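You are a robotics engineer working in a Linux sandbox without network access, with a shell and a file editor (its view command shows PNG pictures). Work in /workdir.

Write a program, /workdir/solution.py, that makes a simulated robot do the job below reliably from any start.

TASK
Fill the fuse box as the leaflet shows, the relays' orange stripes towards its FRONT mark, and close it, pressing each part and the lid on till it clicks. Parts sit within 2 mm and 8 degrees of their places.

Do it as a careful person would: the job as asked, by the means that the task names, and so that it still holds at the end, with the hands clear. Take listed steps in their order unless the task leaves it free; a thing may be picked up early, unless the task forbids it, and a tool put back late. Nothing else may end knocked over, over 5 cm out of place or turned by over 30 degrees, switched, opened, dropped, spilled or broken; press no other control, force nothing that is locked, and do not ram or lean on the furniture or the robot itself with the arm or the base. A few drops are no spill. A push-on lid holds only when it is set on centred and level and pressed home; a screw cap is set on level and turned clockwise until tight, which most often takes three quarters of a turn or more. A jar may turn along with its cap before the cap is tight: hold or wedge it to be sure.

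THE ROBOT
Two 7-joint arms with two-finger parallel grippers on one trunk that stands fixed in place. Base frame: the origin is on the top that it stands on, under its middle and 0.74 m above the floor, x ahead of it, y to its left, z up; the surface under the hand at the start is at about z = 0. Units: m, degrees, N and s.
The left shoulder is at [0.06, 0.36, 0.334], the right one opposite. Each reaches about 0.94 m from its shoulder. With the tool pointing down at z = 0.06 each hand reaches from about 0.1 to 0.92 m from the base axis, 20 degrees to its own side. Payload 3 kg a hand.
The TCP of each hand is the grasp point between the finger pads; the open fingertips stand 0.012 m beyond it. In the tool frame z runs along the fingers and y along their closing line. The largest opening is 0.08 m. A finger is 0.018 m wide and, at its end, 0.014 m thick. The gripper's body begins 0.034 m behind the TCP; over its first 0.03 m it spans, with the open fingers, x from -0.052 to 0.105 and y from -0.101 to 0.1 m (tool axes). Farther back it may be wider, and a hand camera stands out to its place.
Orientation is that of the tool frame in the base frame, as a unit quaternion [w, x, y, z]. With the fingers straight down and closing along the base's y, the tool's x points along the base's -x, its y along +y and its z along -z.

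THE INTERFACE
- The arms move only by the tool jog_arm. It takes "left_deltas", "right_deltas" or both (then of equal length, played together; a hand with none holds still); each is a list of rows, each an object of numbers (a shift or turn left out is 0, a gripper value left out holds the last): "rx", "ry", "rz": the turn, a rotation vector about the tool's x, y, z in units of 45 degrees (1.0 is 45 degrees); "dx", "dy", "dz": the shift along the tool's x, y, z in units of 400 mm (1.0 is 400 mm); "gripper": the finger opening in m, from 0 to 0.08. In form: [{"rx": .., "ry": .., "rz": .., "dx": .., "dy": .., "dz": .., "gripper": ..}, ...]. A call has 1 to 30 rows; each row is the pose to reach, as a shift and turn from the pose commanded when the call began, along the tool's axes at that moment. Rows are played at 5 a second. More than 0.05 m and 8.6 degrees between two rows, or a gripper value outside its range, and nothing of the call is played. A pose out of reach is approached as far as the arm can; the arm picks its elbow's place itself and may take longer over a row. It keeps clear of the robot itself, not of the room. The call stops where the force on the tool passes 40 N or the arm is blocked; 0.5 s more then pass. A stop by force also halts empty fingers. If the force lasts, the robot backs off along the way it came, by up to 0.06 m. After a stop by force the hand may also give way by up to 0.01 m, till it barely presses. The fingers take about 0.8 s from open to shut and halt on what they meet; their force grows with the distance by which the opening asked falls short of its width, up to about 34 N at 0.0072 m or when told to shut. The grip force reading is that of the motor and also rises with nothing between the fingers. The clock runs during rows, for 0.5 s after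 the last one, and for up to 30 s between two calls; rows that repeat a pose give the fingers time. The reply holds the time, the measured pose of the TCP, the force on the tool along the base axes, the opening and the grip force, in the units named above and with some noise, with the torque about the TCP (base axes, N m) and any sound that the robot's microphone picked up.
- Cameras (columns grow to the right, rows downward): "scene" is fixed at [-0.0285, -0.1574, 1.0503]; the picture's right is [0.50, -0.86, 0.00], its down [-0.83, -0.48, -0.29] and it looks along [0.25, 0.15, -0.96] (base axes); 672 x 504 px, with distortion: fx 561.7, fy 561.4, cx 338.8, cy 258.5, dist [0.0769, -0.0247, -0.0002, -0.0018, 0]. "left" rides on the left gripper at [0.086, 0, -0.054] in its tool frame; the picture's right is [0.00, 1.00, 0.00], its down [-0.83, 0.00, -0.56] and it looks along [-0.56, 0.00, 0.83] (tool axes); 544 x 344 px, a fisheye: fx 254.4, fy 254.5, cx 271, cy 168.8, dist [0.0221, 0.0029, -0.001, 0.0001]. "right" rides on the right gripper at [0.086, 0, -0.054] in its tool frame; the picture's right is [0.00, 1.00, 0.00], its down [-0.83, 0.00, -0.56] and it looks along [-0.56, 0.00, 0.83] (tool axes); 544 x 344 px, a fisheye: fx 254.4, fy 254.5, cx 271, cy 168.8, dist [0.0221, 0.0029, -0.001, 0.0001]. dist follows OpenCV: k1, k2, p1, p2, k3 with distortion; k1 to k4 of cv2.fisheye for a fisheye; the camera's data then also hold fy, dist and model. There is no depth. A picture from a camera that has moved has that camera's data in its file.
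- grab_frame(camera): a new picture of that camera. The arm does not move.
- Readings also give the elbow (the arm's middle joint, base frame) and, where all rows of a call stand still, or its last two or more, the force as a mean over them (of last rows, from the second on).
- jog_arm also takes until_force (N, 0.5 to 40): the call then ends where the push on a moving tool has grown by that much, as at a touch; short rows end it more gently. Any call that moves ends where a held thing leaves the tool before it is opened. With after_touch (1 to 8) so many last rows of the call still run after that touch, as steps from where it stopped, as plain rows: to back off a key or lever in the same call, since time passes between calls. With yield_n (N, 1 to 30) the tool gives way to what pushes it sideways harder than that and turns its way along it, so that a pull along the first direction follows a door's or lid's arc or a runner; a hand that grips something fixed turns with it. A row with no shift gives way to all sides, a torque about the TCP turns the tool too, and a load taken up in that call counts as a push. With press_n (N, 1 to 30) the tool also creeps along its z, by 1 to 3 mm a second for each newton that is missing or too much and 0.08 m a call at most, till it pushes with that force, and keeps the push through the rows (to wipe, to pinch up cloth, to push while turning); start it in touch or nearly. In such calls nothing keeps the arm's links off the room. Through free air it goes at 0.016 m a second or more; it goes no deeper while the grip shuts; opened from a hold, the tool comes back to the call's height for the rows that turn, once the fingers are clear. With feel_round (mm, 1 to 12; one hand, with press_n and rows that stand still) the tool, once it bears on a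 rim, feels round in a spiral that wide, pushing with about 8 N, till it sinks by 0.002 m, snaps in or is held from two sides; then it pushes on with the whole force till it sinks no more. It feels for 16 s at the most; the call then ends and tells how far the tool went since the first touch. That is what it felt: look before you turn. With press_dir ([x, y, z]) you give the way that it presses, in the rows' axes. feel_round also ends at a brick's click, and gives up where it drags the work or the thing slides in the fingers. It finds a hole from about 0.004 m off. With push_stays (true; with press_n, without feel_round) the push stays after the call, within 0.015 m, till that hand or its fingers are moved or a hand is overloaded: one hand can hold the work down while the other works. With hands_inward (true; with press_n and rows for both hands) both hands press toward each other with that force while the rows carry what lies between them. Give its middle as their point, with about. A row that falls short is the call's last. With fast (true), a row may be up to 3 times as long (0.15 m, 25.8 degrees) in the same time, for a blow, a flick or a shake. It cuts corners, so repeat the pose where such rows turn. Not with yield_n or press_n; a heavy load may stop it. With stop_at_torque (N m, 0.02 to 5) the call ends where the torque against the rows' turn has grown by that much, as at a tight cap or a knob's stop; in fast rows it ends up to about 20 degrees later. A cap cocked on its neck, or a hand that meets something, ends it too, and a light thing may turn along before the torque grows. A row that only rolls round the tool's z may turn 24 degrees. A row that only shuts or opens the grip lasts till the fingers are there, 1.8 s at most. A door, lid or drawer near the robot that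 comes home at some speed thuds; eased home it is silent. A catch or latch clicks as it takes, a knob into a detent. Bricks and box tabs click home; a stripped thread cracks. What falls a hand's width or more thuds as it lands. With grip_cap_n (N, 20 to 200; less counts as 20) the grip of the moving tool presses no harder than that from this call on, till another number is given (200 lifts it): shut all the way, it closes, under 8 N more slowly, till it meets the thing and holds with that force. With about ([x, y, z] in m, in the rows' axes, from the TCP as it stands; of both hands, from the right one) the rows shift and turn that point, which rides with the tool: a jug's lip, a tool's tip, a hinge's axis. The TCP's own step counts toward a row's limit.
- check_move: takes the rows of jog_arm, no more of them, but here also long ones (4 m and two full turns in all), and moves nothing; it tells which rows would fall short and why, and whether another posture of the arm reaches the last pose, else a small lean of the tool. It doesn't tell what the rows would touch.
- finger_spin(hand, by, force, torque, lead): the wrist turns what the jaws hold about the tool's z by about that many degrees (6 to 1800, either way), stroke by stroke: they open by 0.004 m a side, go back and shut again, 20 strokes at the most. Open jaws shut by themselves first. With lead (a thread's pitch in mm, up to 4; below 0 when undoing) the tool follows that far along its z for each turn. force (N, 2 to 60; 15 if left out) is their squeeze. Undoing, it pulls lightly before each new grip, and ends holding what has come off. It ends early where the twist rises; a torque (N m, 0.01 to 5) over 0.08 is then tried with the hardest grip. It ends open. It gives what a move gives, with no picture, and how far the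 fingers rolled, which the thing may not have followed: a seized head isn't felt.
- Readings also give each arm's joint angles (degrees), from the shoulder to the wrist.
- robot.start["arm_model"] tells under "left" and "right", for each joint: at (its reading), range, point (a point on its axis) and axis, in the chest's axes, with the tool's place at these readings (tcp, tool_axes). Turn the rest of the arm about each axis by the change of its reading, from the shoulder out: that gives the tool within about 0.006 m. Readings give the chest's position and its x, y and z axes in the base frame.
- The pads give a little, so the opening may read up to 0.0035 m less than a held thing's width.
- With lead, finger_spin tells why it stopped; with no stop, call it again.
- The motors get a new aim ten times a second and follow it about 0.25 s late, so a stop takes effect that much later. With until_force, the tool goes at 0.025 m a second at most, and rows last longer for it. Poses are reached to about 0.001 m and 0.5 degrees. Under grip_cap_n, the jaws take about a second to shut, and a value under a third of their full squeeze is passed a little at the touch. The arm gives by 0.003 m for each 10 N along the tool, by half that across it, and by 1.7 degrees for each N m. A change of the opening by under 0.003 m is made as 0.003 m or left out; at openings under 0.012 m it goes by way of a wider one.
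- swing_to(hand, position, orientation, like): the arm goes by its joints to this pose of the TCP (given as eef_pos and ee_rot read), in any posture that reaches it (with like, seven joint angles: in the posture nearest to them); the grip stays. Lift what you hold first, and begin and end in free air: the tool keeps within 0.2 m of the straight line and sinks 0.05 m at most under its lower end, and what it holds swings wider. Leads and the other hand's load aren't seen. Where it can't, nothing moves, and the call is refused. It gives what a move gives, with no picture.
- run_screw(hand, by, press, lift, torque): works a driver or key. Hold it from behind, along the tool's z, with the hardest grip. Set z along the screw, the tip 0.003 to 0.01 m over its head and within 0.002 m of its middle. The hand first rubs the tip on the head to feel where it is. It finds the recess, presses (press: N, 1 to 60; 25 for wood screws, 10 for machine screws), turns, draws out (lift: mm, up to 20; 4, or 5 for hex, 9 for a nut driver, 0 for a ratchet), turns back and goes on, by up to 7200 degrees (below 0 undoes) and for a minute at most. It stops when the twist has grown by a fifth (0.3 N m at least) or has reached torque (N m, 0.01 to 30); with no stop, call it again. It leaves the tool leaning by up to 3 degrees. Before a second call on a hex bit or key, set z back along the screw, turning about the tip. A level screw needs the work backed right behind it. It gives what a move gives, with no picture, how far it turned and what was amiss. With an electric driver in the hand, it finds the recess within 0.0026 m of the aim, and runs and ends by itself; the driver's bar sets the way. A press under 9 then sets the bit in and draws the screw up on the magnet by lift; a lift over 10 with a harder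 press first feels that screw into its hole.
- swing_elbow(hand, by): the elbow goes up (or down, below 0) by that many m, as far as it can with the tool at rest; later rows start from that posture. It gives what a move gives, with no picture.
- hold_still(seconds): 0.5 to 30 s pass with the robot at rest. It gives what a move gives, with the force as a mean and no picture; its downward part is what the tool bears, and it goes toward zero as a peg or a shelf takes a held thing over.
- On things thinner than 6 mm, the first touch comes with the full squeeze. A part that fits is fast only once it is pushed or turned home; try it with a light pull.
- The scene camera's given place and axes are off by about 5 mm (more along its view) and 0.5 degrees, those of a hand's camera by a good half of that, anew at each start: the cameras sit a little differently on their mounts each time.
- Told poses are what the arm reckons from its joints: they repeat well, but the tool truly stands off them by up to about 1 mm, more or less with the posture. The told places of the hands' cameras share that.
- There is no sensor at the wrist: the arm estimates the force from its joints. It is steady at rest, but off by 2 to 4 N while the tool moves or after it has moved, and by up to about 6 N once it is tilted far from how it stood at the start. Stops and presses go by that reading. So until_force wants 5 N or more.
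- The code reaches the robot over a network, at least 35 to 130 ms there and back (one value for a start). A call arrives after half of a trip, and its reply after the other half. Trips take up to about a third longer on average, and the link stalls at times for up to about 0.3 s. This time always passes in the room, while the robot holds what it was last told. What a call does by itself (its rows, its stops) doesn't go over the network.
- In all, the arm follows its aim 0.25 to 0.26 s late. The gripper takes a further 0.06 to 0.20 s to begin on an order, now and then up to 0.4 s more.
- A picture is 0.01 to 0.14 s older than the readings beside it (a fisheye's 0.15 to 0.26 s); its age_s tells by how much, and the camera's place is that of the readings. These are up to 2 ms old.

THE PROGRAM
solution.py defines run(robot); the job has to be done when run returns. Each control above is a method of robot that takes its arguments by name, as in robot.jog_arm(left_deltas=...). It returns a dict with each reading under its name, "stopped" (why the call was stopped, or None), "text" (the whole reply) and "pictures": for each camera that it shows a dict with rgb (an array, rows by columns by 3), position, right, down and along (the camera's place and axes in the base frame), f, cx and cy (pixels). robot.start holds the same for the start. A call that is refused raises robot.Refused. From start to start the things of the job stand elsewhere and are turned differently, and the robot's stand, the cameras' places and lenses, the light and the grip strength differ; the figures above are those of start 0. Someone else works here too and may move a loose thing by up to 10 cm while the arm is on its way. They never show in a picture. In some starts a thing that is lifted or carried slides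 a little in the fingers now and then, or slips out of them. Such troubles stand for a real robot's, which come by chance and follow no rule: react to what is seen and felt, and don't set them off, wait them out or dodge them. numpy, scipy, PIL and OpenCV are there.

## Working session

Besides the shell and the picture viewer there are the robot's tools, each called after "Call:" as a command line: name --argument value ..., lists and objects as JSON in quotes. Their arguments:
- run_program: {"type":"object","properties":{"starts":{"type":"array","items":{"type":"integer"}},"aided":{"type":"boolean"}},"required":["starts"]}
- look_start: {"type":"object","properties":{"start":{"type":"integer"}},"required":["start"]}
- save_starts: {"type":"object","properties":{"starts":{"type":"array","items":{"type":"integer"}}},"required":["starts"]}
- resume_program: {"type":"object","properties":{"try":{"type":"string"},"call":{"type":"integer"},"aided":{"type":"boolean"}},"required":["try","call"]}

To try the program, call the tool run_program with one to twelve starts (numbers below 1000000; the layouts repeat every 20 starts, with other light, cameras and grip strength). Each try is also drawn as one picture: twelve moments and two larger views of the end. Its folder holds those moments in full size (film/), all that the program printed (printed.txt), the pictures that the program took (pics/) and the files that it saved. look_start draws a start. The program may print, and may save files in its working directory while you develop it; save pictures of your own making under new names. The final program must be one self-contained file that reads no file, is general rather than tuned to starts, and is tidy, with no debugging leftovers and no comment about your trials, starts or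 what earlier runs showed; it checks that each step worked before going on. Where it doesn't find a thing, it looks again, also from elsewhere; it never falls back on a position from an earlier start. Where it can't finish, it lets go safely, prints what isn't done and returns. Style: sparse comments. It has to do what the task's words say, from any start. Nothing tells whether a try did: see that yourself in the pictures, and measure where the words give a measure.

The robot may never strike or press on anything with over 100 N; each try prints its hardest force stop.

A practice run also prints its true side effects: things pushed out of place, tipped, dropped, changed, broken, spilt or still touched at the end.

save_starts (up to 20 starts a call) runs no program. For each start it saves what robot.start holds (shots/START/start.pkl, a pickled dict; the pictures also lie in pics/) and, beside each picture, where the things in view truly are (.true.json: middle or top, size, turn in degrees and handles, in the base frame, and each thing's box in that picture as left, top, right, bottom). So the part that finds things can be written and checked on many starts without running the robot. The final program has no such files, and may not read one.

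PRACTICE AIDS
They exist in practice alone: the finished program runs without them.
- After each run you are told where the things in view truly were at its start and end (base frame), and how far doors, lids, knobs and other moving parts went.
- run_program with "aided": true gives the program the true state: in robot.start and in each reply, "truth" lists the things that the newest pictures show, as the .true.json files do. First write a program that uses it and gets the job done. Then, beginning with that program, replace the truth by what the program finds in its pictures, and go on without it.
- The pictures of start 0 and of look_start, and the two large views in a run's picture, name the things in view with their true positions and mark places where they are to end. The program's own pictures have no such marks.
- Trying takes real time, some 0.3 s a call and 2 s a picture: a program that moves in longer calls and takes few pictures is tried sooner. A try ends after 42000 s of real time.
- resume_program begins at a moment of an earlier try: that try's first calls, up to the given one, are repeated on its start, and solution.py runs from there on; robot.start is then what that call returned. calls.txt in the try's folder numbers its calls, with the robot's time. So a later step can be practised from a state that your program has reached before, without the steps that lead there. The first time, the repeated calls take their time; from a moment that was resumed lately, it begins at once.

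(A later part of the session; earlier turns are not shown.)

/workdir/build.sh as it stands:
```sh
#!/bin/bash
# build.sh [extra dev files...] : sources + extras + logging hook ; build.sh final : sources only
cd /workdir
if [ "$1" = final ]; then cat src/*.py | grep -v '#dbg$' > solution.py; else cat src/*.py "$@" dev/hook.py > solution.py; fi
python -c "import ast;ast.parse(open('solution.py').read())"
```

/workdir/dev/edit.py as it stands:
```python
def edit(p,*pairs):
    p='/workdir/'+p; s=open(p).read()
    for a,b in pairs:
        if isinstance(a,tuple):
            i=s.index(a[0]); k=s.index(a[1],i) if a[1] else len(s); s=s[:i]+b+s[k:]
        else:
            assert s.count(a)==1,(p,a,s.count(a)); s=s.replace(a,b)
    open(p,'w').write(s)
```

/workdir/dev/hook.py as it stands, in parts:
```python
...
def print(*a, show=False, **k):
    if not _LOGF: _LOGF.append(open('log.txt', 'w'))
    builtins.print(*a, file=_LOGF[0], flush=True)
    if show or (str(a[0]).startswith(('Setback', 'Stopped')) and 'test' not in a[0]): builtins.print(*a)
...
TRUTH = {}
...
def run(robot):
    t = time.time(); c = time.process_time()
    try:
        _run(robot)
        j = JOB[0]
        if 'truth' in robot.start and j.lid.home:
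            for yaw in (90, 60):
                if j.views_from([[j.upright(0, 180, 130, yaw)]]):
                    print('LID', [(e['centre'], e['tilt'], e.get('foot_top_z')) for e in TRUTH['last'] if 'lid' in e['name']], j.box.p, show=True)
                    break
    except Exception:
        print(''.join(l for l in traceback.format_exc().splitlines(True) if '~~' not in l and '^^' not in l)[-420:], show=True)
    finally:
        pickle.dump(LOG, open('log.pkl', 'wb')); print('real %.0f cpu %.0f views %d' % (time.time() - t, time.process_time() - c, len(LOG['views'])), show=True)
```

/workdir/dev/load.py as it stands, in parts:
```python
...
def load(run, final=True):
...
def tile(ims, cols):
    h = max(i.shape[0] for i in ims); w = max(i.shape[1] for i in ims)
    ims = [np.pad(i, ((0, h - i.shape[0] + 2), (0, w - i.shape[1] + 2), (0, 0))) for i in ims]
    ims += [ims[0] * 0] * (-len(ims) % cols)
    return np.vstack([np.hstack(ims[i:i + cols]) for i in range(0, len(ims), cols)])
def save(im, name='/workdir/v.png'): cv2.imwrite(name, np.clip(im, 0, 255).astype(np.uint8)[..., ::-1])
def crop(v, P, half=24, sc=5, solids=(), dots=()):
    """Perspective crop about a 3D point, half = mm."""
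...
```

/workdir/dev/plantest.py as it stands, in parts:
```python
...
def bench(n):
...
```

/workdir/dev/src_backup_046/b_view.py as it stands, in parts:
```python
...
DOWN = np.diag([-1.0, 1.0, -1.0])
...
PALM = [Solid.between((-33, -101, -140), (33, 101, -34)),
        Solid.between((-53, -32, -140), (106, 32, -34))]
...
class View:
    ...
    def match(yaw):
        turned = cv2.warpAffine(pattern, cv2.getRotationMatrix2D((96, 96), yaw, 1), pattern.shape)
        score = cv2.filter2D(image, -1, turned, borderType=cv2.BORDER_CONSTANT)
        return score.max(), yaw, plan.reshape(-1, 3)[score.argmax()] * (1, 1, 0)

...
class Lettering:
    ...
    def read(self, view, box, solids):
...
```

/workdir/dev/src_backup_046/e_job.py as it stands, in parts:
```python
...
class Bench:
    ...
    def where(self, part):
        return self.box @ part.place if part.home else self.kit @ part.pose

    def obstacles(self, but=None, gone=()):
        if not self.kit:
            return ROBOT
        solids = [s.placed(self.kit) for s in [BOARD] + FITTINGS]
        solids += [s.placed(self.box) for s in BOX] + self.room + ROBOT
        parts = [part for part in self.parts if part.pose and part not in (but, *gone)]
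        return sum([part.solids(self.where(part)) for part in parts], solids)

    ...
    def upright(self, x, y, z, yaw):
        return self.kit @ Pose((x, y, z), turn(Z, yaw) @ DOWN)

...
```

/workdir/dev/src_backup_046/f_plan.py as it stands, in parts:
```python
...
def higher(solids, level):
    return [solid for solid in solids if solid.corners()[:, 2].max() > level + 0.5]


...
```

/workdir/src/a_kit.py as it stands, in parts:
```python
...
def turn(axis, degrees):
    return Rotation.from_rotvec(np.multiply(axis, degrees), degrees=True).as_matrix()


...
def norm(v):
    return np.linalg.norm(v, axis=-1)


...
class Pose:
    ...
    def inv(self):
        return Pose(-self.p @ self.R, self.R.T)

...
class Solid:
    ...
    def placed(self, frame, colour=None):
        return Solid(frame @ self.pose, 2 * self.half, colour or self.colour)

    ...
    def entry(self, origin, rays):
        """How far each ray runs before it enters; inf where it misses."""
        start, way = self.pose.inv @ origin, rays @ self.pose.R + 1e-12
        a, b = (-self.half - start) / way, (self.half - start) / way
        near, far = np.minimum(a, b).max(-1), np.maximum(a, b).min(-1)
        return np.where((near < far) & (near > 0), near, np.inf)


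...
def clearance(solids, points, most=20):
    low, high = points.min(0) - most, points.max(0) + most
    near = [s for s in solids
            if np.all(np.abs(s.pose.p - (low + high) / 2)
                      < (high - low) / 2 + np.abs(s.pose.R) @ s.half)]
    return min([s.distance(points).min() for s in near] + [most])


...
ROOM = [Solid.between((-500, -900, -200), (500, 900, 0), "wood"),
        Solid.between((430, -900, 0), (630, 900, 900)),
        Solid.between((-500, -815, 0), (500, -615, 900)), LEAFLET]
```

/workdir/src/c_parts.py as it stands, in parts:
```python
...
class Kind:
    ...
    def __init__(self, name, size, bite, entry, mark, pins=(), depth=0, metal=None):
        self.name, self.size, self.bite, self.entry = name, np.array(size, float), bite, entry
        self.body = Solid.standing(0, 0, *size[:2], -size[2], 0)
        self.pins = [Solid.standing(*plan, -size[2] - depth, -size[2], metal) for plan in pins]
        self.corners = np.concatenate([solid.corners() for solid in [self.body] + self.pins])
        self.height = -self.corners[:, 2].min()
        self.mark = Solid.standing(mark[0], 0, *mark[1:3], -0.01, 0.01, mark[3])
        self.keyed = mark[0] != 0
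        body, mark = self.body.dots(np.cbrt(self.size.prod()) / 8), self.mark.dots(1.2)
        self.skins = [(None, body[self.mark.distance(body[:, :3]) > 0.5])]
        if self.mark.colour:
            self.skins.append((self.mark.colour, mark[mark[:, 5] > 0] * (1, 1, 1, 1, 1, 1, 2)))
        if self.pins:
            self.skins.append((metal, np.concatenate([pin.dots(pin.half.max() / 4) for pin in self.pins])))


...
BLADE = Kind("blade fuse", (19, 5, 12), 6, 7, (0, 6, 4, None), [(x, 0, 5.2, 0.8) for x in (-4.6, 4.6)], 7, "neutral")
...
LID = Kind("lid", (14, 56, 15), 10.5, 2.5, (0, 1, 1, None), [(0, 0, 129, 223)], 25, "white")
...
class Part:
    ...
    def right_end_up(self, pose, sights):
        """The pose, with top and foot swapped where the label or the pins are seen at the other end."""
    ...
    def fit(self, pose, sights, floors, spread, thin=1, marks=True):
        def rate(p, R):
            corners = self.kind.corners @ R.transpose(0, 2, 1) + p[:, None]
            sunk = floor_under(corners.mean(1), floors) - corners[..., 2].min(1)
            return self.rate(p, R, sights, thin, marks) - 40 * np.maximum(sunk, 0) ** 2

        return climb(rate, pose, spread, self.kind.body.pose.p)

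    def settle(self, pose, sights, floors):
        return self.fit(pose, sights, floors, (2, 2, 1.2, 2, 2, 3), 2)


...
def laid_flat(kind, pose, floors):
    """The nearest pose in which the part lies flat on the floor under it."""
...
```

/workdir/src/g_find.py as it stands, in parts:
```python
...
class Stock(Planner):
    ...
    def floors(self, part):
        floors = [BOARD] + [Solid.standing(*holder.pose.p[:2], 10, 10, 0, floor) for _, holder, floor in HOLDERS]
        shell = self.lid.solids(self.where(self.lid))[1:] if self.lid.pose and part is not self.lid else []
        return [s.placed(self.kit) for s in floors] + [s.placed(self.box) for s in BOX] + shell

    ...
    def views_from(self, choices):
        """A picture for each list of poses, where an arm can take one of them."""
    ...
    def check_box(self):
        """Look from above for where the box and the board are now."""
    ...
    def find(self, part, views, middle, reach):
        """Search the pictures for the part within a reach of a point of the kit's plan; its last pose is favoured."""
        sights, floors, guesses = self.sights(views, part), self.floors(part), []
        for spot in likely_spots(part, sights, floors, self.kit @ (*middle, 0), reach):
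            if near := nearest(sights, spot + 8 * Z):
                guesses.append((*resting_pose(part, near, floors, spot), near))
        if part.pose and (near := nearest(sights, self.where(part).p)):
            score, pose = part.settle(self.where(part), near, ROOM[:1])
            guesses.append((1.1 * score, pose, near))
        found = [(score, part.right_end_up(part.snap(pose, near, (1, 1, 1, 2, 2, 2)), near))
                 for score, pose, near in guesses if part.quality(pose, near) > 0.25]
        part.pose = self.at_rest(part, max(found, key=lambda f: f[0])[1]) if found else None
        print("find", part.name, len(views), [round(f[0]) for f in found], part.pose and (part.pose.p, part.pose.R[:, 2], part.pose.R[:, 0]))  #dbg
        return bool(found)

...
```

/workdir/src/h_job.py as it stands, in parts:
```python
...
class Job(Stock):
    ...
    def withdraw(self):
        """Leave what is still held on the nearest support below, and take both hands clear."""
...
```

```bash
cd /workdir; grep -vE "jog|swi|^board|^box" runs/048_start444/log.txt | cut -c1-170 | grep -v " view "; grep "passed its limit" -B3 -A1 runs/048_start444/log.txt | cut -c1-150
```

```text
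CHECK 0 insert call 414
insert green cartridge fuse right labels 18 [-0.36 -0.59 -0.18] [ 0.58  0.4  -0.18] [-0.02 -0.09  0.23]
slide 0.3
offer (0, 0) 7.0
pressed -0.8 False
RESULT green cartridge fuse right f0.0 t-0.1 t-0.2 t-0.2 t-0.2 t-0.1 t-0.5 e-0.5 FAILED
Setback: the green cartridge fuse did not click home.
CHECK 1 search green cartridge fuse call 448
ends green cartridge fuse -41/0.46 56/0.28
ends green cartridge fuse 165/0.19 0/0.64
find green cartridge fuse 4 [2196, 1261] (array([  1.48, 101.53,  56.  ]), array([0.01, 1.  , 0.  ]), array([ 0., -0., -1.]))
CHECK 2 advance green cartridge fuse call 464
PLAN green cartridge fuse pass right 1.9
first 0.42
measure green cartridge fuse flat q0.52 rough [-1.5 -2.6 -0. ] [-0.   0.   3.5] fine [ 0.3 -1.6 -0. ] [ 0.   0.  -1.5]
ends green cartridge fuse 0/0.52 97/0.15
held [-16.08   0.    10.07] [ 0.   90.57 -0.  ]
CHECK 3 hand_over call 475
measure green cartridge fuse  q0.24 rough [ 4.   4.1 -2.6] [-2.5  1.  -6.3] fine [ 3.   5.4 -2.4] [-2.5  0.3 -6.1]
ends green cartridge fuse 170/-0.24 0/0.50
held [ 5.92 -0.    9.72] [ -0.   -89.43   0.  ]
Setback: the green cartridge fuse is held by the wrong end.
CHECK 4 search green cartridge fuse call 505
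ends green cartridge fuse 0/0.93 261/0.08
ends green cartridge fuse -13/0.50 35/0.36
find green cartridge fuse 4 [2343, 1840] (array([174.45, 234.66,  12.  ]), array([ 0.,  0., -1.]), array([ 1., -0.,  0.]))
CHECK 5 advance green cartridge fuse call 522
PLAN green cartridge fuse pass left 1.7
first 0.88
measure green cartridge fuse flat q0.87 rough [ 0.1  0.5 -0. ] [-0.   0.  -1.3] fine [-1.1  0.3 -0. ] [-0.   0.   0.5]
ends green cartridge fuse 0/0.87 264/0.01
held [-0.81  0.   19.81] [180.   0.   0.]
CHECK 6 hand_over call 537
measure green cartridge fuse  q0.64 rough [ 0.2  0.1 -0.5] [ 0.4 -0.6  6. ] fine [-0.3 -0.5 -0.2] [1.5 0.  5.4]
ends green cartridge fuse -223/0.64 0/0.07
held [-0.38 -0.    7.52] [ 0.04  0.04 90.  ]
CHECK 7 regrip call 559
regrip touch 2.1
held [-0.2  0.   5.1] [-0.17 -0.17 90.  ]
measure green cartridge fuse flat q0.77 rough [ 3.2 -1.4  0. ] [ 0.  -0.   0.6] fine [ 4.2 -2.1  0. ] [ 0.  -0.  -0.4]
ends green cartridge fuse -70/0.77 0/0.47
held [-4.94  0.    5.05] [-0.17 -0.17 90.  ]
CHECK 8 insert call 568
insert green cartridge fuse right labels 20 [-0.28  0.02  0.06] [ 0.26 -0.12  0.06] [-0.03 -0.04  0.06]
slide 0.9
offer (0, 0) 8.4
offer (1.6, 0) 8.3
offer (-1.6, 0) 5.5
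pressed 1.2 False
RESULT green cartridge fuse right f1.8 t-0.1* e-0.1 HOME
[('green cartridge fuse', [0.306, 0.026, 0.052], 0)]
real 798 cpu 77 views 22
  432 800s r jog6 p[305.4  26.5  75.5] r[-0.3 -0.3 90.2] F[-4 -1 28] w0.0 J[ 23  18  30 144 -26  22 -14]  
  433 804s r jog15 p[305.6  26.3  75.6] r[-0.3 -0.1 90.2] F[-3  0 20] w0.0 J[ 23  18  30 144 -26  22 -14]  
  434 805s r jog6 p[305.6  26.3  75.5] r[-0.3 -0.3 90.2] F[-2 -2 28] w0.0 J[ 23  18  30 144 -26  22 -14]  
  435 807s r jog15 p[301.7  23.8  75.9] r[ 0.   0.  90.2] F[0 1 1] w0.0 J[ 23  18  31 145 -25  22 -14] stopped in row 8 (right hand): the force on the
  436 810s r jog12 p[301.8  23.8  75.6] r[-0.3 -0.8 90.2] F[-1  0 25] w0.0 J[ 24  18  30 145 -26  21 -13]  
```

```bash
cd /workdir; cat > dev/e1.py <<'EOF'
exec(open('dev/edit.py').read())
edit('src/g_find.py', ('''            score, pose = part.settle(self.where(part), near, ROOM[:1])
''', '''            score, pose = part.settle(part.right_end_up(self.where(part), near), near, ROOM[:1])
'''))
edit('src/c_parts.py', ('''            self.skins.append((self.mark.colour, mark[mark[:, 5] > 0] * (1, 1, 1, 1, 1, 1, 2)))
''', '''            core = 1 if self.keyed else 0.75  # a label's rim blurs into the body's colour
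            self.skins.append((self.mark.colour, mark[mark[:, 5] > 0] * (core, core, 1, 1, 1, 1, 2)))
'''))
edit('dev/hook.py', (('''        if 'truth' in robot.start and j.lid.home:''', '''    except Exception:
        print(''.join'''), '''        if 'truth' in robot.start and j.lid.home:
            j.check_box(); T = TRUTH['last']; bad = []; worst = np.zeros(3)
            for p in j.parts:
                c = j.box @ p.place.p - p.kind.height / 2 * Z
                es = [e for e in T if e['name'] == p.name or (p.kind is LID and 'lid' in e['name'])]
                if not es: bad.append((p.name, 'unseen')); continue
                e = min(es, key=lambda e: norm(np.multiply(e['centre'], 1000) - c))
                d = np.multiply(e['centre'], 1000) - c
                yaw = (e['turn'] + 90 + 180) % 360 - 180 if p.kind.keyed else (e['turn'] + 180) % 180 - 90
                worst = np.maximum(worst, (np.abs(d).max(), e['tilt'], abs(yaw)))
                if np.abs(d[:2]).max() > 2.4 or abs(d[2]) > 1.1 or e['tilt'] > 3 or abs(yaw) > 4: bad.append((p.name, d.round(1), e['tilt'], yaw))
            print('VERDICT', bad or 'ok', worst, show=True)
            j.withdraw()
'''))
EOF
python dev/e1.py; python - <<'EOF'
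import pickle
L=pickle.load(open('/workdir/runs/048_start444/log.pkl','rb'))
T=L['views'][-1]['truth']; print(len(T)); print(T[0]); print([e for e in T if 'lid' in e['name'] or 'box' in e['name']]); print([e['name'] for e in T])
EOF
```

```text
16
{'name': 'black cube relay', 'centre': [0.347, 0.026, 0.045], 'size': [0.028, 0.028, 0.036], 'yaw': -90.0, 'tilt': 0, 'foot_top_z': [0.028, 0.063]}
[]
['black cube relay', 'grey cube relay', 'black cube relay', 'blue micro relay', 'white micro relay', 'blue micro relay', 'green cartridge fuse', 'pink cartridge fuse', 'yellow cartridge fuse', 'blue cartridge fuse', 'red cartridge fuse', 'red blade fuse', 'blue blade fuse', 'orange blade fuse', 'yellow blade fuse', 'red blade fuse']
```

```bash
cd /workdir; cat > dev/e1.py <<'EOF'
exec(open('dev/edit.py').read())
edit('dev/hook.py', ("T = TRUTH['last']; bad", "T = TRUTH['last']; j.views_from([[j.upright(0, -70, 150, y) for y in (-90, -70, -110)]]); T = T + TRUTH['last']; bad"),
 ("(e['turn'] + 90 + 180)", "(e['yaw'] + 90 + 180)"), ("(e['turn'] + 180)", "(e['yaw'] + 180)"))
EOF
python dev/e1.py; ./build.sh; awk 'length>120' src/*.py | grep -v '#dbg$'
```

```text
(no output)
```

Call:
run_program --starts '[462,458,459,452]' --aided true

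```text
start 462: the program ran to its end; ended at 1685 s after 718 calls; force stops 0; side effects: none; picture: runs/049_start462/film.png
truly, at the start (base frame, m): black cube relay middle [0.247, 0.275, 0.031], turned -90.0 degrees; grey cube relay middle [0.317, 0.275, 0.031], turned -90.0 degrees; black cube relay middle [0.177, 0.275, 0.031], turned -90.0 degrees; blue micro relay middle [0.317, 0.208, 0.031], turned -90.0 degrees; white micro relay middle [0.177, 0.208, 0.031], turned -90.0 degrees; blue micro relay middle [0.247, 0.208, 0.031], turned -90.0 degrees; green cartridge fuse middle [0.382, -0.142, 0.023], turned -90.0 degrees; pink cartridge fuse middle [0.313, -0.109, 0.018], turned -3.0 degrees; yellow cartridge fuse middle [0.382, -0.188, 0.023], turned -90.0 degrees; blue cartridge fuse middle [0.332, -0.21, 0.023], turned -90.0 degrees; red cartridge fuse middle [0.332, -0.165, 0.023], turned -90.0 degrees; red blade fuse middle [0.271, -0.132, 0.015], turned 136.0 degrees; blue blade fuse middle [0.177, -0.184, 0.023], turned -90.0 degrees; orange blade fuse middle [0.252, -0.22, 0.023], turned -90.0 degrees; yellow blade fuse middle [0.177, -0.112, 0.023], turned -90.0 degrees; red blade fuse middle [0.177, -0.22, 0.023], turned -90.0 degrees
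truly, at the end (base frame, m): black cube relay middle [0.247, 0.126, 0.045], turned -90.0 degrees; grey cube relay middle [0.247, 0.082, 0.045], turned -90.0 degrees; black cube relay middle [0.247, 0.038, 0.045], turned -90.0 degrees; blue micro relay middle [0.247, -0.054, 0.045], turned -90.0 degrees; white micro relay middle [0.247, -0.026, 0.045], turned -90.0 degrees; blue micro relay middle [0.247, 0.002, 0.045], turned -90.0 degrees; green cartridge fuse middle [0.205, 0.126, 0.052], turned -91.0 degrees; pink cartridge fuse middle [0.438, 0.119, 0.007], turned 140.0 degrees; yellow cartridge fuse middle [0.382, -0.188, 0.023], turned -90.0 degrees; blue cartridge fuse middle [0.332, -0.21, 0.023], turned -90.0 degrees; red cartridge fuse middle [0.332, -0.165, 0.023], turned -90.0 degrees; red blade fuse middle [0.294, -0.138, 0.015], turned 176.0 degrees; blue blade fuse middle [0.177, -0.184, 0.023], turned -90.0 degrees; orange blade fuse middle [0.252, -0.22, 0.023], turned -90.0 degrees; yellow blade fuse middle [0.177, -0.112, 0.023], turned -90.0 degrees; red blade fuse middle [0.177, -0.22, 0.023], turned -90.0 degrees
Setback: a part slipped out of the fingers.
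Setback: no way to take the pink cartridge fuse.
Setback: no way to take the pink cartridge fuse.
Setback: no way to take the pink cartridge fuse.
Setback: no way to take the pink cartridge fuse.
Setback: no way to take the pink cartridge fuse.
Setback: no way to take the pink cartridge fuse.
Setback: no way to take the pink cartridge fuse.
Setback: no way to take the pink cartridge fuse.
Setback: no way to take the pink cartridge fuse.
Setback: no way to take the pink cartridge fuse.
Setback: no way to take the pink cartridge fuse.
Setback: no way to take the pink cartridge fuse.
Setback: no way to take the pink cartridge fuse.
Setback: no way to take the pink cartridge fuse.
Stopped: the pink cartridge fuse could not be fitted (no way to take the pink cartridge fuse). Not fitted: pink cartridge fuse, yellow cartridge fuse, blue cartridge fuse, red cartridge fuse, red blade fuse, blue blade fuse, orange blade fuse, yellow blade fuse, red blade fuse, green blade fuse, brown blade fuse, blue blade fuse, black lid
real 3700 cpu 1498 views 112

start 458: the program crashed; ended at 1484 s after 842 calls; force stops 1, the hardest at 40 N; side effects: none; picture: runs/049_start458/film.png
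truly, at the start (base frame, m): black cube relay middle [0.347, 0.325, 0.031], turned -90.0 degrees; grey cube relay middle [0.417, 0.325, 0.031], turned -90.0 degrees; black cube relay middle [0.277, 0.325, 0.031], turned -90.0 degrees; blue micro relay middle [0.417, 0.258, 0.031], turned -90.0 degrees; white micro relay middle [0.277, 0.258, 0.031], turned -90.0 degrees; blue micro relay middle [0.347, 0.258, 0.031], turned -90.0 degrees; green cartridge fuse middle [0.482, -0.092, 0.023], turned -90.0 degrees; pink cartridge fuse middle [0.432, -0.07, 0.023], turned -90.0 degrees; yellow cartridge fuse middle [0.482, -0.138, 0.023], turned -90.0 degrees; blue cartridge fuse middle [0.432, -0.16, 0.023], turned -90.0 degrees; red cartridge fuse middle [0.432, -0.115, 0.023], turned -90.0 degrees; red blade fuse middle [0.352, -0.098, 0.023], turned -90.0 degrees; blue blade fuse middle [0.277, -0.134, 0.023], turned -90.0 degrees; orange blade fuse middle [0.368, -0.197, 0.009], turned -150.0 degrees; yellow blade fuse middle [0.291, -0.042, 0.015], turned -80.0 degrees; red blade fuse middle [0.277, -0.17, 0.023], turned -90.0 degrees
truly, at the end (base frame, m): black cube relay middle [0.348, 0.088, 0.045], turned -90.0 degrees; grey cube relay middle [0.348, 0.132, 0.045], turned -91.0 degrees; black cube relay middle [0.348, 0.176, 0.045], turned -90.0 degrees; blue micro relay middle [0.347, -0.004, 0.045], turned -90.0 degrees; white micro relay middle [0.348, 0.024, 0.045], turned -90.0 degrees; blue micro relay middle [0.348, 0.052, 0.045], turned -90.0 degrees; green cartridge fuse middle [0.307, 0.177, 0.052], turned -90.0 degrees; pink cartridge fuse middle [0.307, 0.133, 0.052], turned -90.0 degrees; yellow cartridge fuse middle [0.307, 0.09, 0.052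], turned -90.0 degrees; blue cartridge fuse middle [0.307, 0.047, 0.052], turned -90.0 degrees; red cartridge fuse middle [0.306, 0.004, 0.052], turned -91.0 degrees; red blade fuse middle [0.269, 0.185, 0.049], turned -90.0 degrees; blue blade fuse middle [0.269, -0.004, 0.049], turned -90.0 degrees; orange blade fuse middle [0.269, 0.131, 0.049], turned -90.0 degrees; yellow blade fuse middle [0.269, 0.104, 0.049], turned -90.0 degrees; red blade fuse middle [0.269, 0.077, 0.049], turned -90.0 degrees
VERDICT [('blue blade fuse', array([  -0.5, -161.7,    0.5]), 1, 0.0), ('green blade fuse', 'unseen'), ('brown blade fuse', 'unseen'), ('black lid', 'unseen')] [161.65   1.     1.  ]
Traceback (most recent call last):
  File "solution.py", line 2056, in run
    pickle.dump(LOG, open('log.pkl', 'wb')); print('real %.0f cpu %.0f views %d' % (time.time() - t, time.process_time() - c, len(LOG['views'])), show=True)
                                                   ~~~~~~~~~~~~~~~~~~~~~~~~~~~~~~^~~~~~~~~~~~~~~~~~~~~~~~~~~~~~~~~~~~~~~~~~~~~~~~~~~~~~~~~~~~~~~
TypeError: only length-1 arrays can be converted to Python scalars

start 459: the program crashed; ended at 1803 s after 986 calls; force stops 4, the hardest at 44 N; side effects: none; picture: runs/049_start459/film.png
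truly, at the start (base frame, m): black cube relay middle [0.297, 0.125, 0.031], turned -90.0 degrees; grey cube relay middle [0.367, 0.125, 0.031], turned -90.0 degrees; black cube relay middle [0.227, 0.125, 0.031], turned -90.0 degrees; blue micro relay middle [0.367, 0.058, 0.031], turned -90.0 degrees; white micro relay middle [0.227, 0.058, 0.031], turned -90.0 degrees; blue micro relay middle [0.297, 0.058, 0.031], turned -90.0 degrees; green cartridge fuse middle [0.432, -0.292, 0.023], turned -90.0 degrees; pink cartridge fuse middle [0.382, -0.27, 0.023], turned -90.0 degrees; yellow cartridge fuse middle [0.432, -0.338, 0.023], turned -90.0 degrees; blue cartridge fuse middle [0.382, -0.36, 0.023], turned -90.0 degrees; red cartridge fuse middle [0.382, -0.315, 0.023], turned -90.0 degrees; red blade fuse middle [0.302, -0.298, 0.023], turned -90.0 degrees; blue blade fuse middle [0.25, -0.344, 0.015], turned 150.0 degrees; orange blade fuse middle [0.302, -0.37, 0.023], turned -90.0 degrees; yellow blade fuse middle [0.227, -0.262, 0.023], turned -90.0 degrees; red blade fuse middle [0.23, -0.418, 0.003], turned 115.0 degrees
truly, at the end (base frame, m): black cube relay middle [0.297, -0.114, 0.045], turned -90.0 degrees; grey cube relay middle [0.297, -0.07, 0.045], turned -90.0 degrees; black cube relay middle [0.297, -0.026, 0.045], turned -90.0 degrees; blue micro relay middle [0.297, -0.15, 0.045], turned -90.0 degrees; white micro relay middle [0.297, -0.178, 0.045], turned -90.0 degrees; blue micro relay middle [0.297, -0.206, 0.045], turned -90.0 degrees; green cartridge fuse middle [0.256, -0.025, 0.052], turned -90.0 degrees; pink cartridge fuse middle [0.256, -0.068, 0.052], turned -90.0 degrees; yellow cartridge fuse middle [0.256, -0.112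, 0.052], turned -90.0 degrees; blue cartridge fuse middle [0.256, -0.155, 0.052], turned -90.0 degrees; red cartridge fuse middle [0.256, -0.198, 0.052], turned -90.0 degrees; red blade fuse middle [0.218, -0.017, 0.049], turned -90.0 degrees; blue blade fuse middle [0.218, -0.206, 0.049], turned 90.0 degrees; orange blade fuse middle [0.218, -0.071, 0.049], turned -90.0 degrees; yellow blade fuse middle [0.218, -0.098, 0.049], turned -90.0 degrees; red blade fuse middle [0.218, -0.125, 0.049], turned 90.0 degrees
Setback: the red blade fuse slipped out of the fingers.
VERDICT [('blue blade fuse', array([   0.3, -161.8,    0.5]), 1, 0.0), ('green blade fuse', 'unseen'), ('brown blade fuse', 'unseen'), ('black lid', 'unseen')] [161.82   1.     0.  ]
Traceback (most recent call last):
  File "solution.py", line 2056, in run
    pickle.dump(LOG, open('log.pkl', 'wb')); print('real %.0f cpu %.0f views %d' % (time.time() - t, time.process_time() - c, len(LOG['views'])), show=True)
                                                   ~~~~~~~~~~~~~~~~~~~~~~~~~~~~~~^~~~~~~~~~~~~~~~~~~~~~~~~~~~~~~~~~~~~~~~~~~~~~~~~~~~~~~~~~~~~~~
TypeError: only length-1 arrays can be converted to Python scalars

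start 452: the program crashed; ended at 1881 s after 974 calls; force stops 2, the hardest at 40 N; side effects: none; picture: runs/049_start452/film.png
truly, at the start (base frame, m): black cube relay middle [0.347, 0.225, 0.031], turned -90.0 degrees; grey cube relay middle [0.417, 0.225, 0.031], turned -90.0 degrees; black cube relay middle [0.277, 0.225, 0.031], turned -90.0 degrees; blue micro relay middle [0.417, 0.158, 0.031], turned -90.0 degrees; white micro relay middle [0.277, 0.158, 0.031], turned -90.0 degrees; blue micro relay middle [0.347, 0.158, 0.031], turned -90.0 degrees; green cartridge fuse middle [0.482, -0.192, 0.023], turned -90.0 degrees; pink cartridge fuse middle [0.432, -0.17, 0.023], turned -90.0 degrees; yellow cartridge fuse middle [0.482, -0.238, 0.023], turned -90.0 degrees; blue cartridge fuse middle [0.432, -0.26, 0.023], turned -90.0 degrees; red cartridge fuse middle [0.432, -0.215, 0.023], turned -90.0 degrees; red blade fuse middle [0.352, -0.198, 0.023], turned -90.0 degrees; blue blade fuse middle [0.291, -0.216, 0.015], turned 180.0 degrees; orange blade fuse middle [0.352, -0.27, 0.023], turned -90.0 degrees; yellow blade fuse middle [0.303, -0.161, 0.015], turned 160.0 degrees; red blade fuse middle [0.277, -0.27, 0.023], turned -90.0 degrees
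truly, at the end (base frame, m): black cube relay middle [0.348, -0.013, 0.045], turned -90.0 degrees; grey cube relay middle [0.348, 0.031, 0.045], turned -90.0 degrees; black cube relay middle [0.348, 0.075, 0.045], turned -90.0 degrees; blue micro relay middle [0.348, -0.105, 0.045], turned -90.0 degrees; white micro relay middle [0.348, -0.077, 0.045], turned -90.0 degrees; blue micro relay middle [0.348, -0.049, 0.045], turned -90.0 degrees; green cartridge fuse middle [0.307, 0.075, 0.052], turned -90.0 degrees; pink cartridge fuse middle [0.307, 0.032, 0.052], turned -90.0 degrees; yellow cartridge fuse middle [0.307, -0.011, 0.052], turned -90.0 degrees; blue cartridge fuse middle [0.307, -0.054, 0.052], turned -90.0 degrees; red cartridge fuse middle [0.307, -0.098, 0.052], turned -90.0 degrees; red blade fuse middle [0.269, 0.083, 0.049], turned -90.0 degrees; blue blade fuse middle [0.269, -0.106, 0.049], turned 90.0 degrees; orange blade fuse middle [0.268, 0.029, 0.049], turned -90.0 degrees; yellow blade fuse middle [0.269, 0.002, 0.049], turned 90.0 degrees; red blade fuse middle [0.269, -0.025, 0.049], turned -90.0 degrees
Setback: no way to take the yellow blade fuse.
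Setback: no way to take the yellow blade fuse.
Setback: no way to take the yellow blade fuse.
Setback: the fingers did not close on the blue blade fuse.
VERDICT [('blue blade fuse', array([  -0.1, -162.9,    0.5]), 0, 0.0), ('green blade fuse', 'unseen'), ('brown blade fuse', 'unseen'), ('black lid', 'unseen')] [162.88   1.     0.  ]
Traceback (most recent call last):
  File "solution.py", line 2056, in run
    pickle.dump(LOG, open('log.pkl', 'wb')); print('real %.0f cpu %.0f views %d' % (time.time() - t, time.process_time() - c, len(LOG['views'])), show=True)
                                                   ~~~~~~~~~~~~~~~~~~~~~~~~~~~~~~^~~~~~~~~~~~~~~~~~~~~~~~~~~~~~~~~~~~~~~~~~~~~~~~~~~~~~~~~~~~~~~
TypeError: only length-1 arrays can be converted to Python scalars
```

```bash
cd /workdir; sed -i "s/t = time.time(); c = time.process_time()/t = time.time(); c0 = time.process_time()/; s/time.process_time() - c, len/time.process_time() - c0, len/" dev/hook.py; for r in 458 459 452; do grep -c "^RESULT.*\*.*HOME" runs/049_start$r/log.txt; done; awk '/PLAN pink cartridge/{f=1} f{print} /no way to take/{exit}' runs/049_start462/log.txt | cut -c1-150 | grep -v "view\|^board\|^box" | head -40; grep -E "^PLAN.*blade|^find|Setback" runs/049_start452/log.txt | cut -c1-150
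```

```text
20
20
20
PLAN pink cartridge fuse pass left 2.2
  359 692s r jog13 p[432.6   4.  199.2] r[-7.5 -0.8 56.5] F[ 0  1 -2] w0.0 J[ 32   7  14 131 -13  44  -2]  
  360 695s r swi0 p[ 520.3 -359.5  429.5] r[0.  0.  0.2] F[-1  1 -1] w0.0 J[  0 -18   0 124   0  74   0]  
  361 696s r jog2 p[ 519.4 -360.3  429.4] r[ 0.   0.  -0.3] F[ 0  0 -1] w0.0 J[  0 -18   0 124   0  74   0]  
  363 702s l jog23 p[ 312.5 -160.4   87.8] r[ -0.   -0.1 -92.9] F[ 0 -2  2] w22.1 J[ 39  30  24 120 -22  34 -14]  
  364 703s l jog2 p[ 309.3 -160.1   88.9] r[ -0.   -0.1 -92.9] F[ 1 -2  2] w22.1 J[ 39  30  24 121 -22  34 -14]  
  365 704s l jog2 p[ 309.1 -159.6   85.1] r[ -0.   -0.1 -92.9] F[-2 -1  4] w22.1 J[ 40  30  24 121 -22  33 -14]  
  367 707s l jog6 p[ 312.  -104.7   84.9] r[ -0.   -0.1 -92.9] F[-2  0  0] w22.1 J[ 35  24  25 131 -21  28 -16]  
  368 708s l jog4 p[ 312.1 -104.5   63.6] r[ -0.   -0.  -92.8] F[-2  0  1] w22.1 J[ 36  27  23 130 -23  27 -15]  
first 0.81
measure pink cartridge fuse flat q0.92 rough [ 0.3 -0.1 -0. ] [-0.  0. -2.] fine [ 0.8 -0.1 -0. ] [ 0.  -0.  -0.2]
ends pink cartridge fuse 0/0.92 75/0.57
  370 711s l jog4 p[ 313.3 -104.7   47.9] r[ -0.   -0.  -92.8] F[-1 -2  2] w22.1 J[ 38  30  21 129 -25  25 -14]  
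  371 714s l jog11 p[ 313.3 -104.3   31.8] r[ -0.   -0.  -92.8] F[-1 -1  1] w22.1 J[ 39  32  20 129 -26  23 -13]  
  372 715s l jog2 p[ 313.2 -104.3   31.8] r[ -0.   -0.  -92.8] F[-1 -1  1] w13.0 J[ 39  32  20 129 -26  23 -13]  
held [-15.88  -0.    14.23] [ 0. 90.  0.]
  373 718s l jog9 p[ 313.  -105.    44.1] r[ -0.   -0.  -92.8] F[0 0 1] w13.0 J[ 38  30  21 129 -25  25 -13]  
CHECK 19 hand_over call 373
  374 719s l jog6 p[ 312.5 -104.3   96.4] r[ -0.   -0.  -92.8] F[ 0 -1  2] w13.0 J[ 34  23  26 131 -20  30 -17]  
  375 721s l swi0 p[ 312.5 -104.8   96.3] r[ -0.   -0.  -92.8] F[-1  0  0] w13.0 J[ 58  20   3 132  -2  28 -30]  
  377 725s l jog18 p[419.  105.  322.6] r[-75.1 -20.2 -69. ] F[ 0 -1  0] w13.0 J[  17   -5   -7  140   67   87 -102]  
  379 729s r jog16 p[435.8 -64.4 408. ] r[40.4  4.1 67. ] F[ 1 -1  0] w22.1 J[ 21 -10   3 121  37  83 -56]  
  380 731s l jog7 p[378.1  18.9 292.3] r[-74.9 -20.3 -68.7] F[-3 -1  1] w13.0 J[  24   -4    0  143   78   77 -103]  
  381 733s r jog7 p[425.   20.1 362.3] r[40.9  4.2 67.7] F[ 1 -1  1] w22.1 J[ 25  -2   8 120  41  73 -53]  
  383 735s r jog6 p[395.3 -19.  331. ] r[40.9  4.1 67.6] F[0 1 1] w22.1 J[ 25  -8   8 131  42  70 -58]  
measure pink cartridge fuse  q0.75 rough [-0.3  1.9 -1. ] [-1.  -1.  -2.2] fine [-0.9  2.7 -2.4] [-0.2 -0.8  0.7]
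ends pink cartridge fuse -224/0.74 0/0.42
  385 739s r jog4 p[387.8  -9.5 316. ] r[40.7  4.2 67.7] F[ 1  1 -1] w22.1 J[ 25  -7   9 132  43  68 -58]  
  386 742s r jog11 p[381.9  -1.8 304.1] r[40.9  4.1 67.6] F[0 0 2] w22.1 J[ 26  -7   9 133  44  66 -59]  
  387 743s r jog2 p[381.6  -1.8 304.3] r[40.9  4.1 67.7] F[-1 -1  4] w13.0 J[ 26  -7   9 133  44  66 -59]  
held [ 0.28 -0.    8.44] [  0.17   0.   180.  ]
  388 744s l jog2 p[378.2  19.1 291.3] r[-75.3 -20.6 -68.6] F[-4  0  0] w19.8 J[  24   -4    0  143   78   77 -104]  
  389 745s l jog3 p[385.1  32.2 297. ] r[-75.4 -20.6 -68.8] F[-1  0  1] w19.8 J[  23   -4   -1  143   76   79 -103]  
  390 748s l jog8 p[428.4 127.2 330.2] r[-75.3 -20.6 -68.7] F[-1  0  0] w19.8 J[  15   -5   -8  138   65   90 -102]  
  392 752s l jog20 p[517.3 359.8 430.8] r[ 0.2 -0.2  0.2] F[-2 -1  2] w19.8 J[  3 -19  -2 124  -1  74   1]  
  393 753s l jog2 p[519.6 359.9 429.7] r[-0.3  0.3  0.2] F[ 0 -2  3] w19.8 J[  3 -18  -3 124   0  75   1]  
CHECK 20 regrip call 393
  REFUSED a part slipped out of the fingers
Setback: a part slipped out of the fingers.
  396 760s r jog5 p[419.4  59.5 290. ] r[28.9  9.4 65. ] F[ 1 -1  0] w0.0 J[ 29   6  13 118  30  64 -40]  
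find blue blade fuse 12 [2322, 2384] (array([  22.32, -227.48,   14.5 ]), array([0.26, 0.97, 0.  ]), array([-0.97,  0.26,  0.  ]))
find yellow blade fuse 12 [2154] (array([   5.09, -154.44,   14.5 ]), array([ 0.93, -0.36,  0.  ]), array([0.36, 0.93, 0.  ]))
find blue blade fuse 12 [2322] (array([  -6.09, -205.97,   14.5 ]), array([ 1.  ,  0.02, -0.  ]), array([-0.02,  1.  ,  0.  ]))
PLAN red blade fuse fit left 1.2
PLAN blue blade fuse aside left 6.0
PLAN blue blade fuse pass left 3.6
PLAN orange blade fuse fit left 1.0
PLAN yellow blade fuse drag left 0.8
find yellow blade fuse 4 [2000, 2203] (array([  15.12, -159.04,   14.5 ]), array([ 0.93, -0.37,  0.  ]), array([0.37, 0.93, 0.  ]))
PLAN yellow blade fuse drag left 0.1
find yellow blade fuse 4 [1996, 2199] (array([  16.83, -167.76,   14.5 ]), array([ 0.93, -0.36,  0.  ]), array([0.36, 0.93, 0.  ]))
Setback: no way to take the yellow blade fuse.
find yellow blade fuse 4 [1985, 2185] (array([  16.83, -167.78,   14.5 ]), array([ 0.93, -0.37,  0.  ]), array([0.37, 0.93, 0.  ]))
Setback: no way to take the yellow blade fuse.
find yellow blade fuse 4 [1969, 2165] (array([  16.86, -167.79,   14.5 ]), array([ 0.93, -0.37,  0.  ]), array([ 0.37,  0.93, -0.  ]))
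Setback: no way to take the yellow blade fuse.
find yellow blade fuse 4 [1971, 2169] (array([  16.7 , -168.06,   14.5 ]), array([ 0.93, -0.37,  0.  ]), array([ 0.37,  0.93, -0.  ]))
PLAN yellow blade fuse aside right 10.0
PLAN yellow blade fuse pass left 3.6
PLAN red blade fuse fit left 1.0
PLAN green blade fuse fit left 1.0
PLAN brown blade fuse fit left 1.0
PLAN blue blade fuse aside left 5.9
Setback: the fingers did not close on the blue blade fuse.
find blue blade fuse 4 [1888, 2071] (array([ -11.33, -205.87,   14.5 ]), array([ 1.  , -0.01,  0.  ]), array([0.01, 1.  , 0.  ]))
PLAN blue blade fuse aside left 6.4
PLAN blue blade fuse pass right 3.6
```

View /workdir/runs/049_start462/film.png

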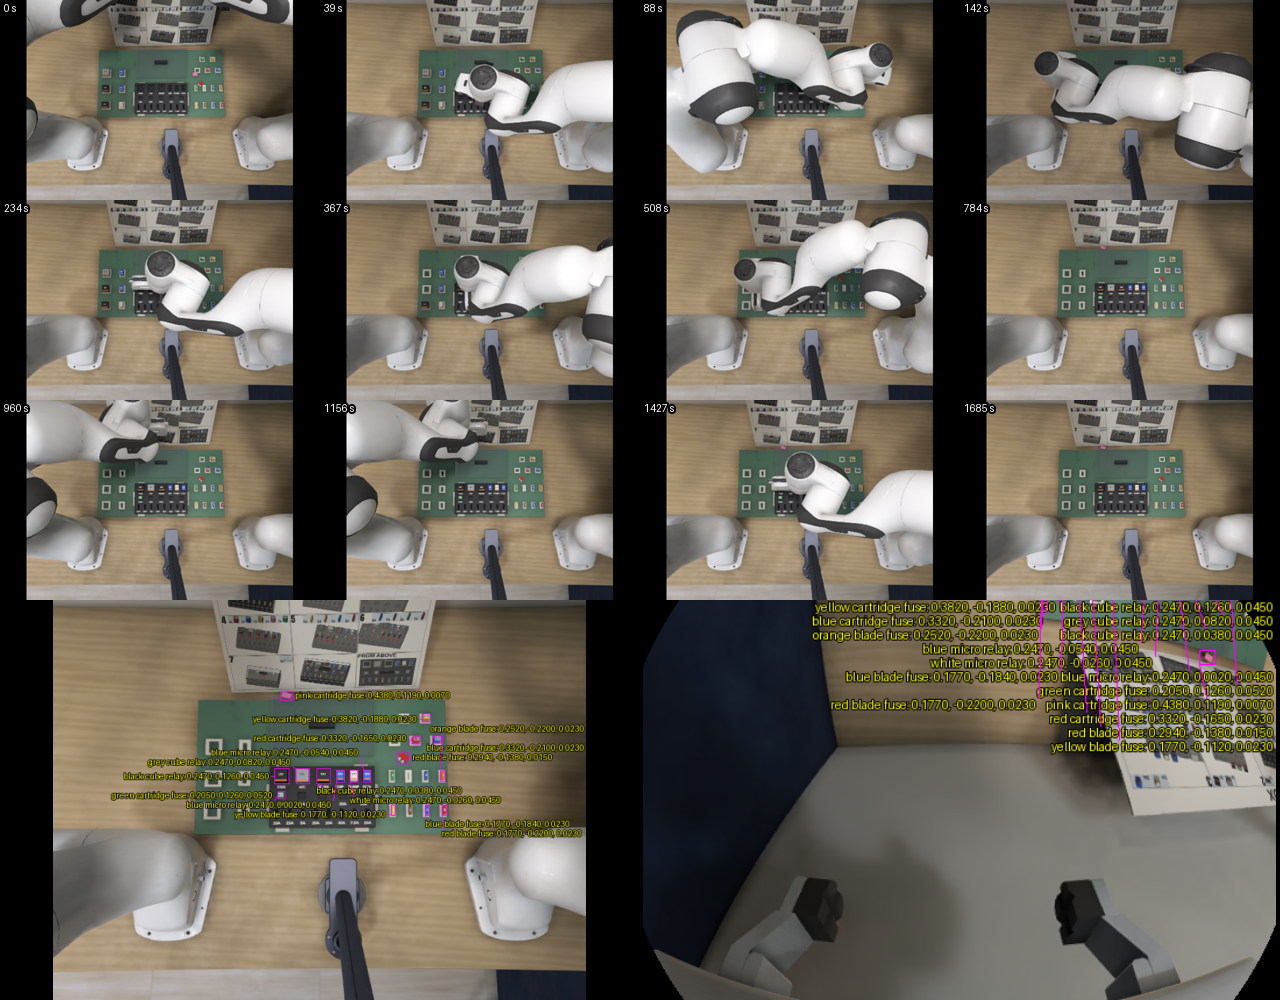

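```bash
cd /workdir; cat > dev/dropplan.py <<'EOF'
import sys; ARGS=sys.argv[1:]; sys.argv=sys.argv[:1]
__name__='x'
exec(open('/workdir/dev/plantest.py').read())
BENCH={}; HOMES=[q.pose for q in bench(5).parts]
def case(seed):
    rng=np.random.default_rng(seed)
    n=int(rng.choice([0,2,4,7,10,19]))
    if n not in BENCH: BENCH[n]=bench(n)
    b=BENCH[n]; k=int(rng.integers(19)); p=b.parts[k]
    for i,(q,h) in enumerate(zip(b.parts,HOMES)): q.pose,q.home,q.failed=(q.place,True,[]) if i<k else (h,False,[])
    solids=b.obstacles(but=p); floors=[s.placed(b.kit.inv) for s in b.floors(p)]
    while True:
        att=[turn(X,90),turn(X,-90),turn(Y,90),turn(Y,-90)][rng.integers(2 if p.kind is BLADE else 4)]
        R=turn(Z,rng.uniform(0,360))@att
        u=rng.uniform(); c=HOMES[k].p*(1-u)+p.place.p*u+rng.normal(size=3)*35
        pose=laid_flat(p.kind,Pose(c-R@p.kind.body.pose.p,R),floors)
        skin=np.concatenate([s.skin(1) for s in p.solids(b.kit@pose)])
        if clearance(solids,skin)>-0.05 and clearance(higher(solids,skin[:,2].min()),skin)>0.2: break
    p.pose=pose
    return n,b,p
def trial(seed):
    n,b,p=case(seed); out=[]; t=time.time(); start=(p.pose@p.kind.body.pose.p).round()
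    def advance(q,pl):
        out.append('%s%.1f'%(pl.action[:2]+pl.arm.side[0],pl.cost))
        q.pose=pl.goal or q.place; q.home=pl.action in('fit','pass')
    b.advance=advance; res='ok'
    try:
        for _ in range(8):
            if b.fit(p): break
        else: res='LOOPS'
    except Setback as e: res='FAIL'
    print(seed,res,'L%d'%n,p.name,start,' '.join(out),'%.0fs'%(time.time()-t),flush=True)
if ARGS and ARGS[0]=='range':
    for s in range(int(ARGS[1]),int(ARGS[2])): trial(s)
else:
    for s in ARGS: trial(int(s))
EOF
export OMP_NUM_THREADS=1; nohup python -u dev/dropplan.py range 0 130 > /tmp/d1.txt 2>&1 &
cat > dev/x.py <<'EOF'
exec(open('dev/load.py').read())
ims=[]
for run in ('049_start462','049_start452','049_start458'):
    L,vs=load(run)
    for s in L['states']:
        if s['tag']=='hand_over':
            v=[v for v in vs if v.entry['call']>s['call']][0]; ims.append(v.rgb)
save(tile(ims[:4],2))
EOF
python dev/x.py; ls runs/049_start462/film | head -20
```

```text
00_0s.png
01_39s.png
02_88s.png
03_142s.png
04_234s.png
05_367s.png
06_508s.png
07_784s.png
08_960s.png
09_1156s.png
10_1427s.png
11_1685s.png
```

View /workdir/v.png

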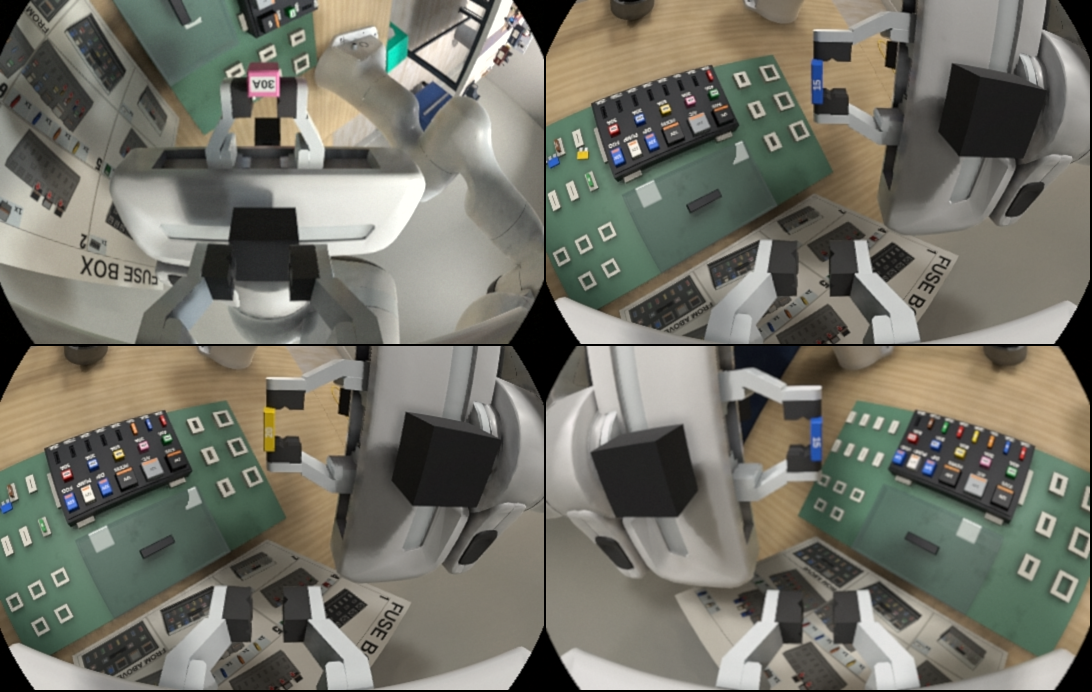

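```bash
cd /workdir; cat > dev/x.py <<'EOF'
exec(open('dev/load.py').read())
ims=[]
for run in ('049_start462','049_start452','049_start458','049_start459','048_start444'):
    try: L,vs=load(run)
    except Exception as e:
        print(run,e); continue
    log=open('runs/%s/log.txt'%run).read().split('\n')
    for i,s in enumerate(L['states']):
        if s['tag']=='hand_over':
            v=[v for v in vs if v.entry['call']>s['call']][0]
            side='l' if v.side=='right' else 'r'
            k=[n for n,l in enumerate(log) if l.endswith('view %d'%v.index)][0]
            l=[l for l in log[:k] if re.match(r'\s+\d+ \d+s %s '%side,l)][-1]
            p,r=[np.array(x.split(),float) for x in re.findall(r'[pr]\[(.*?)\]',l)[:2]]
            T=Pose(p,turn(r,1)@DOWN)
            print(run,i,(T.inv@v.pose.p).round())
            ims.append(crop(v,T@(20,0,-50),110,1.6,[x.placed(T) for x in PALM]))
save(tile(ims[:8],4))
EOF
python dev/x.py
```

```text
049_start462 19 [-124.   -4.   43.]
049_start452 27 [-128.  -30.    9.]
049_start452 41 [-127.  -31.    9.]
049_start452 54 [-127.   35.   12.]
049_start458 31 [ 42.   1. 134.]
049_start458 35 [-133.  -35.   12.]
049_start459 43 [-129.   33.    9.]
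049_start459 52 [-129.   33.   11.]
048_start444 3 [-129.   33.   12.]
048_start444 6 [ -1.  37. 129.]
```

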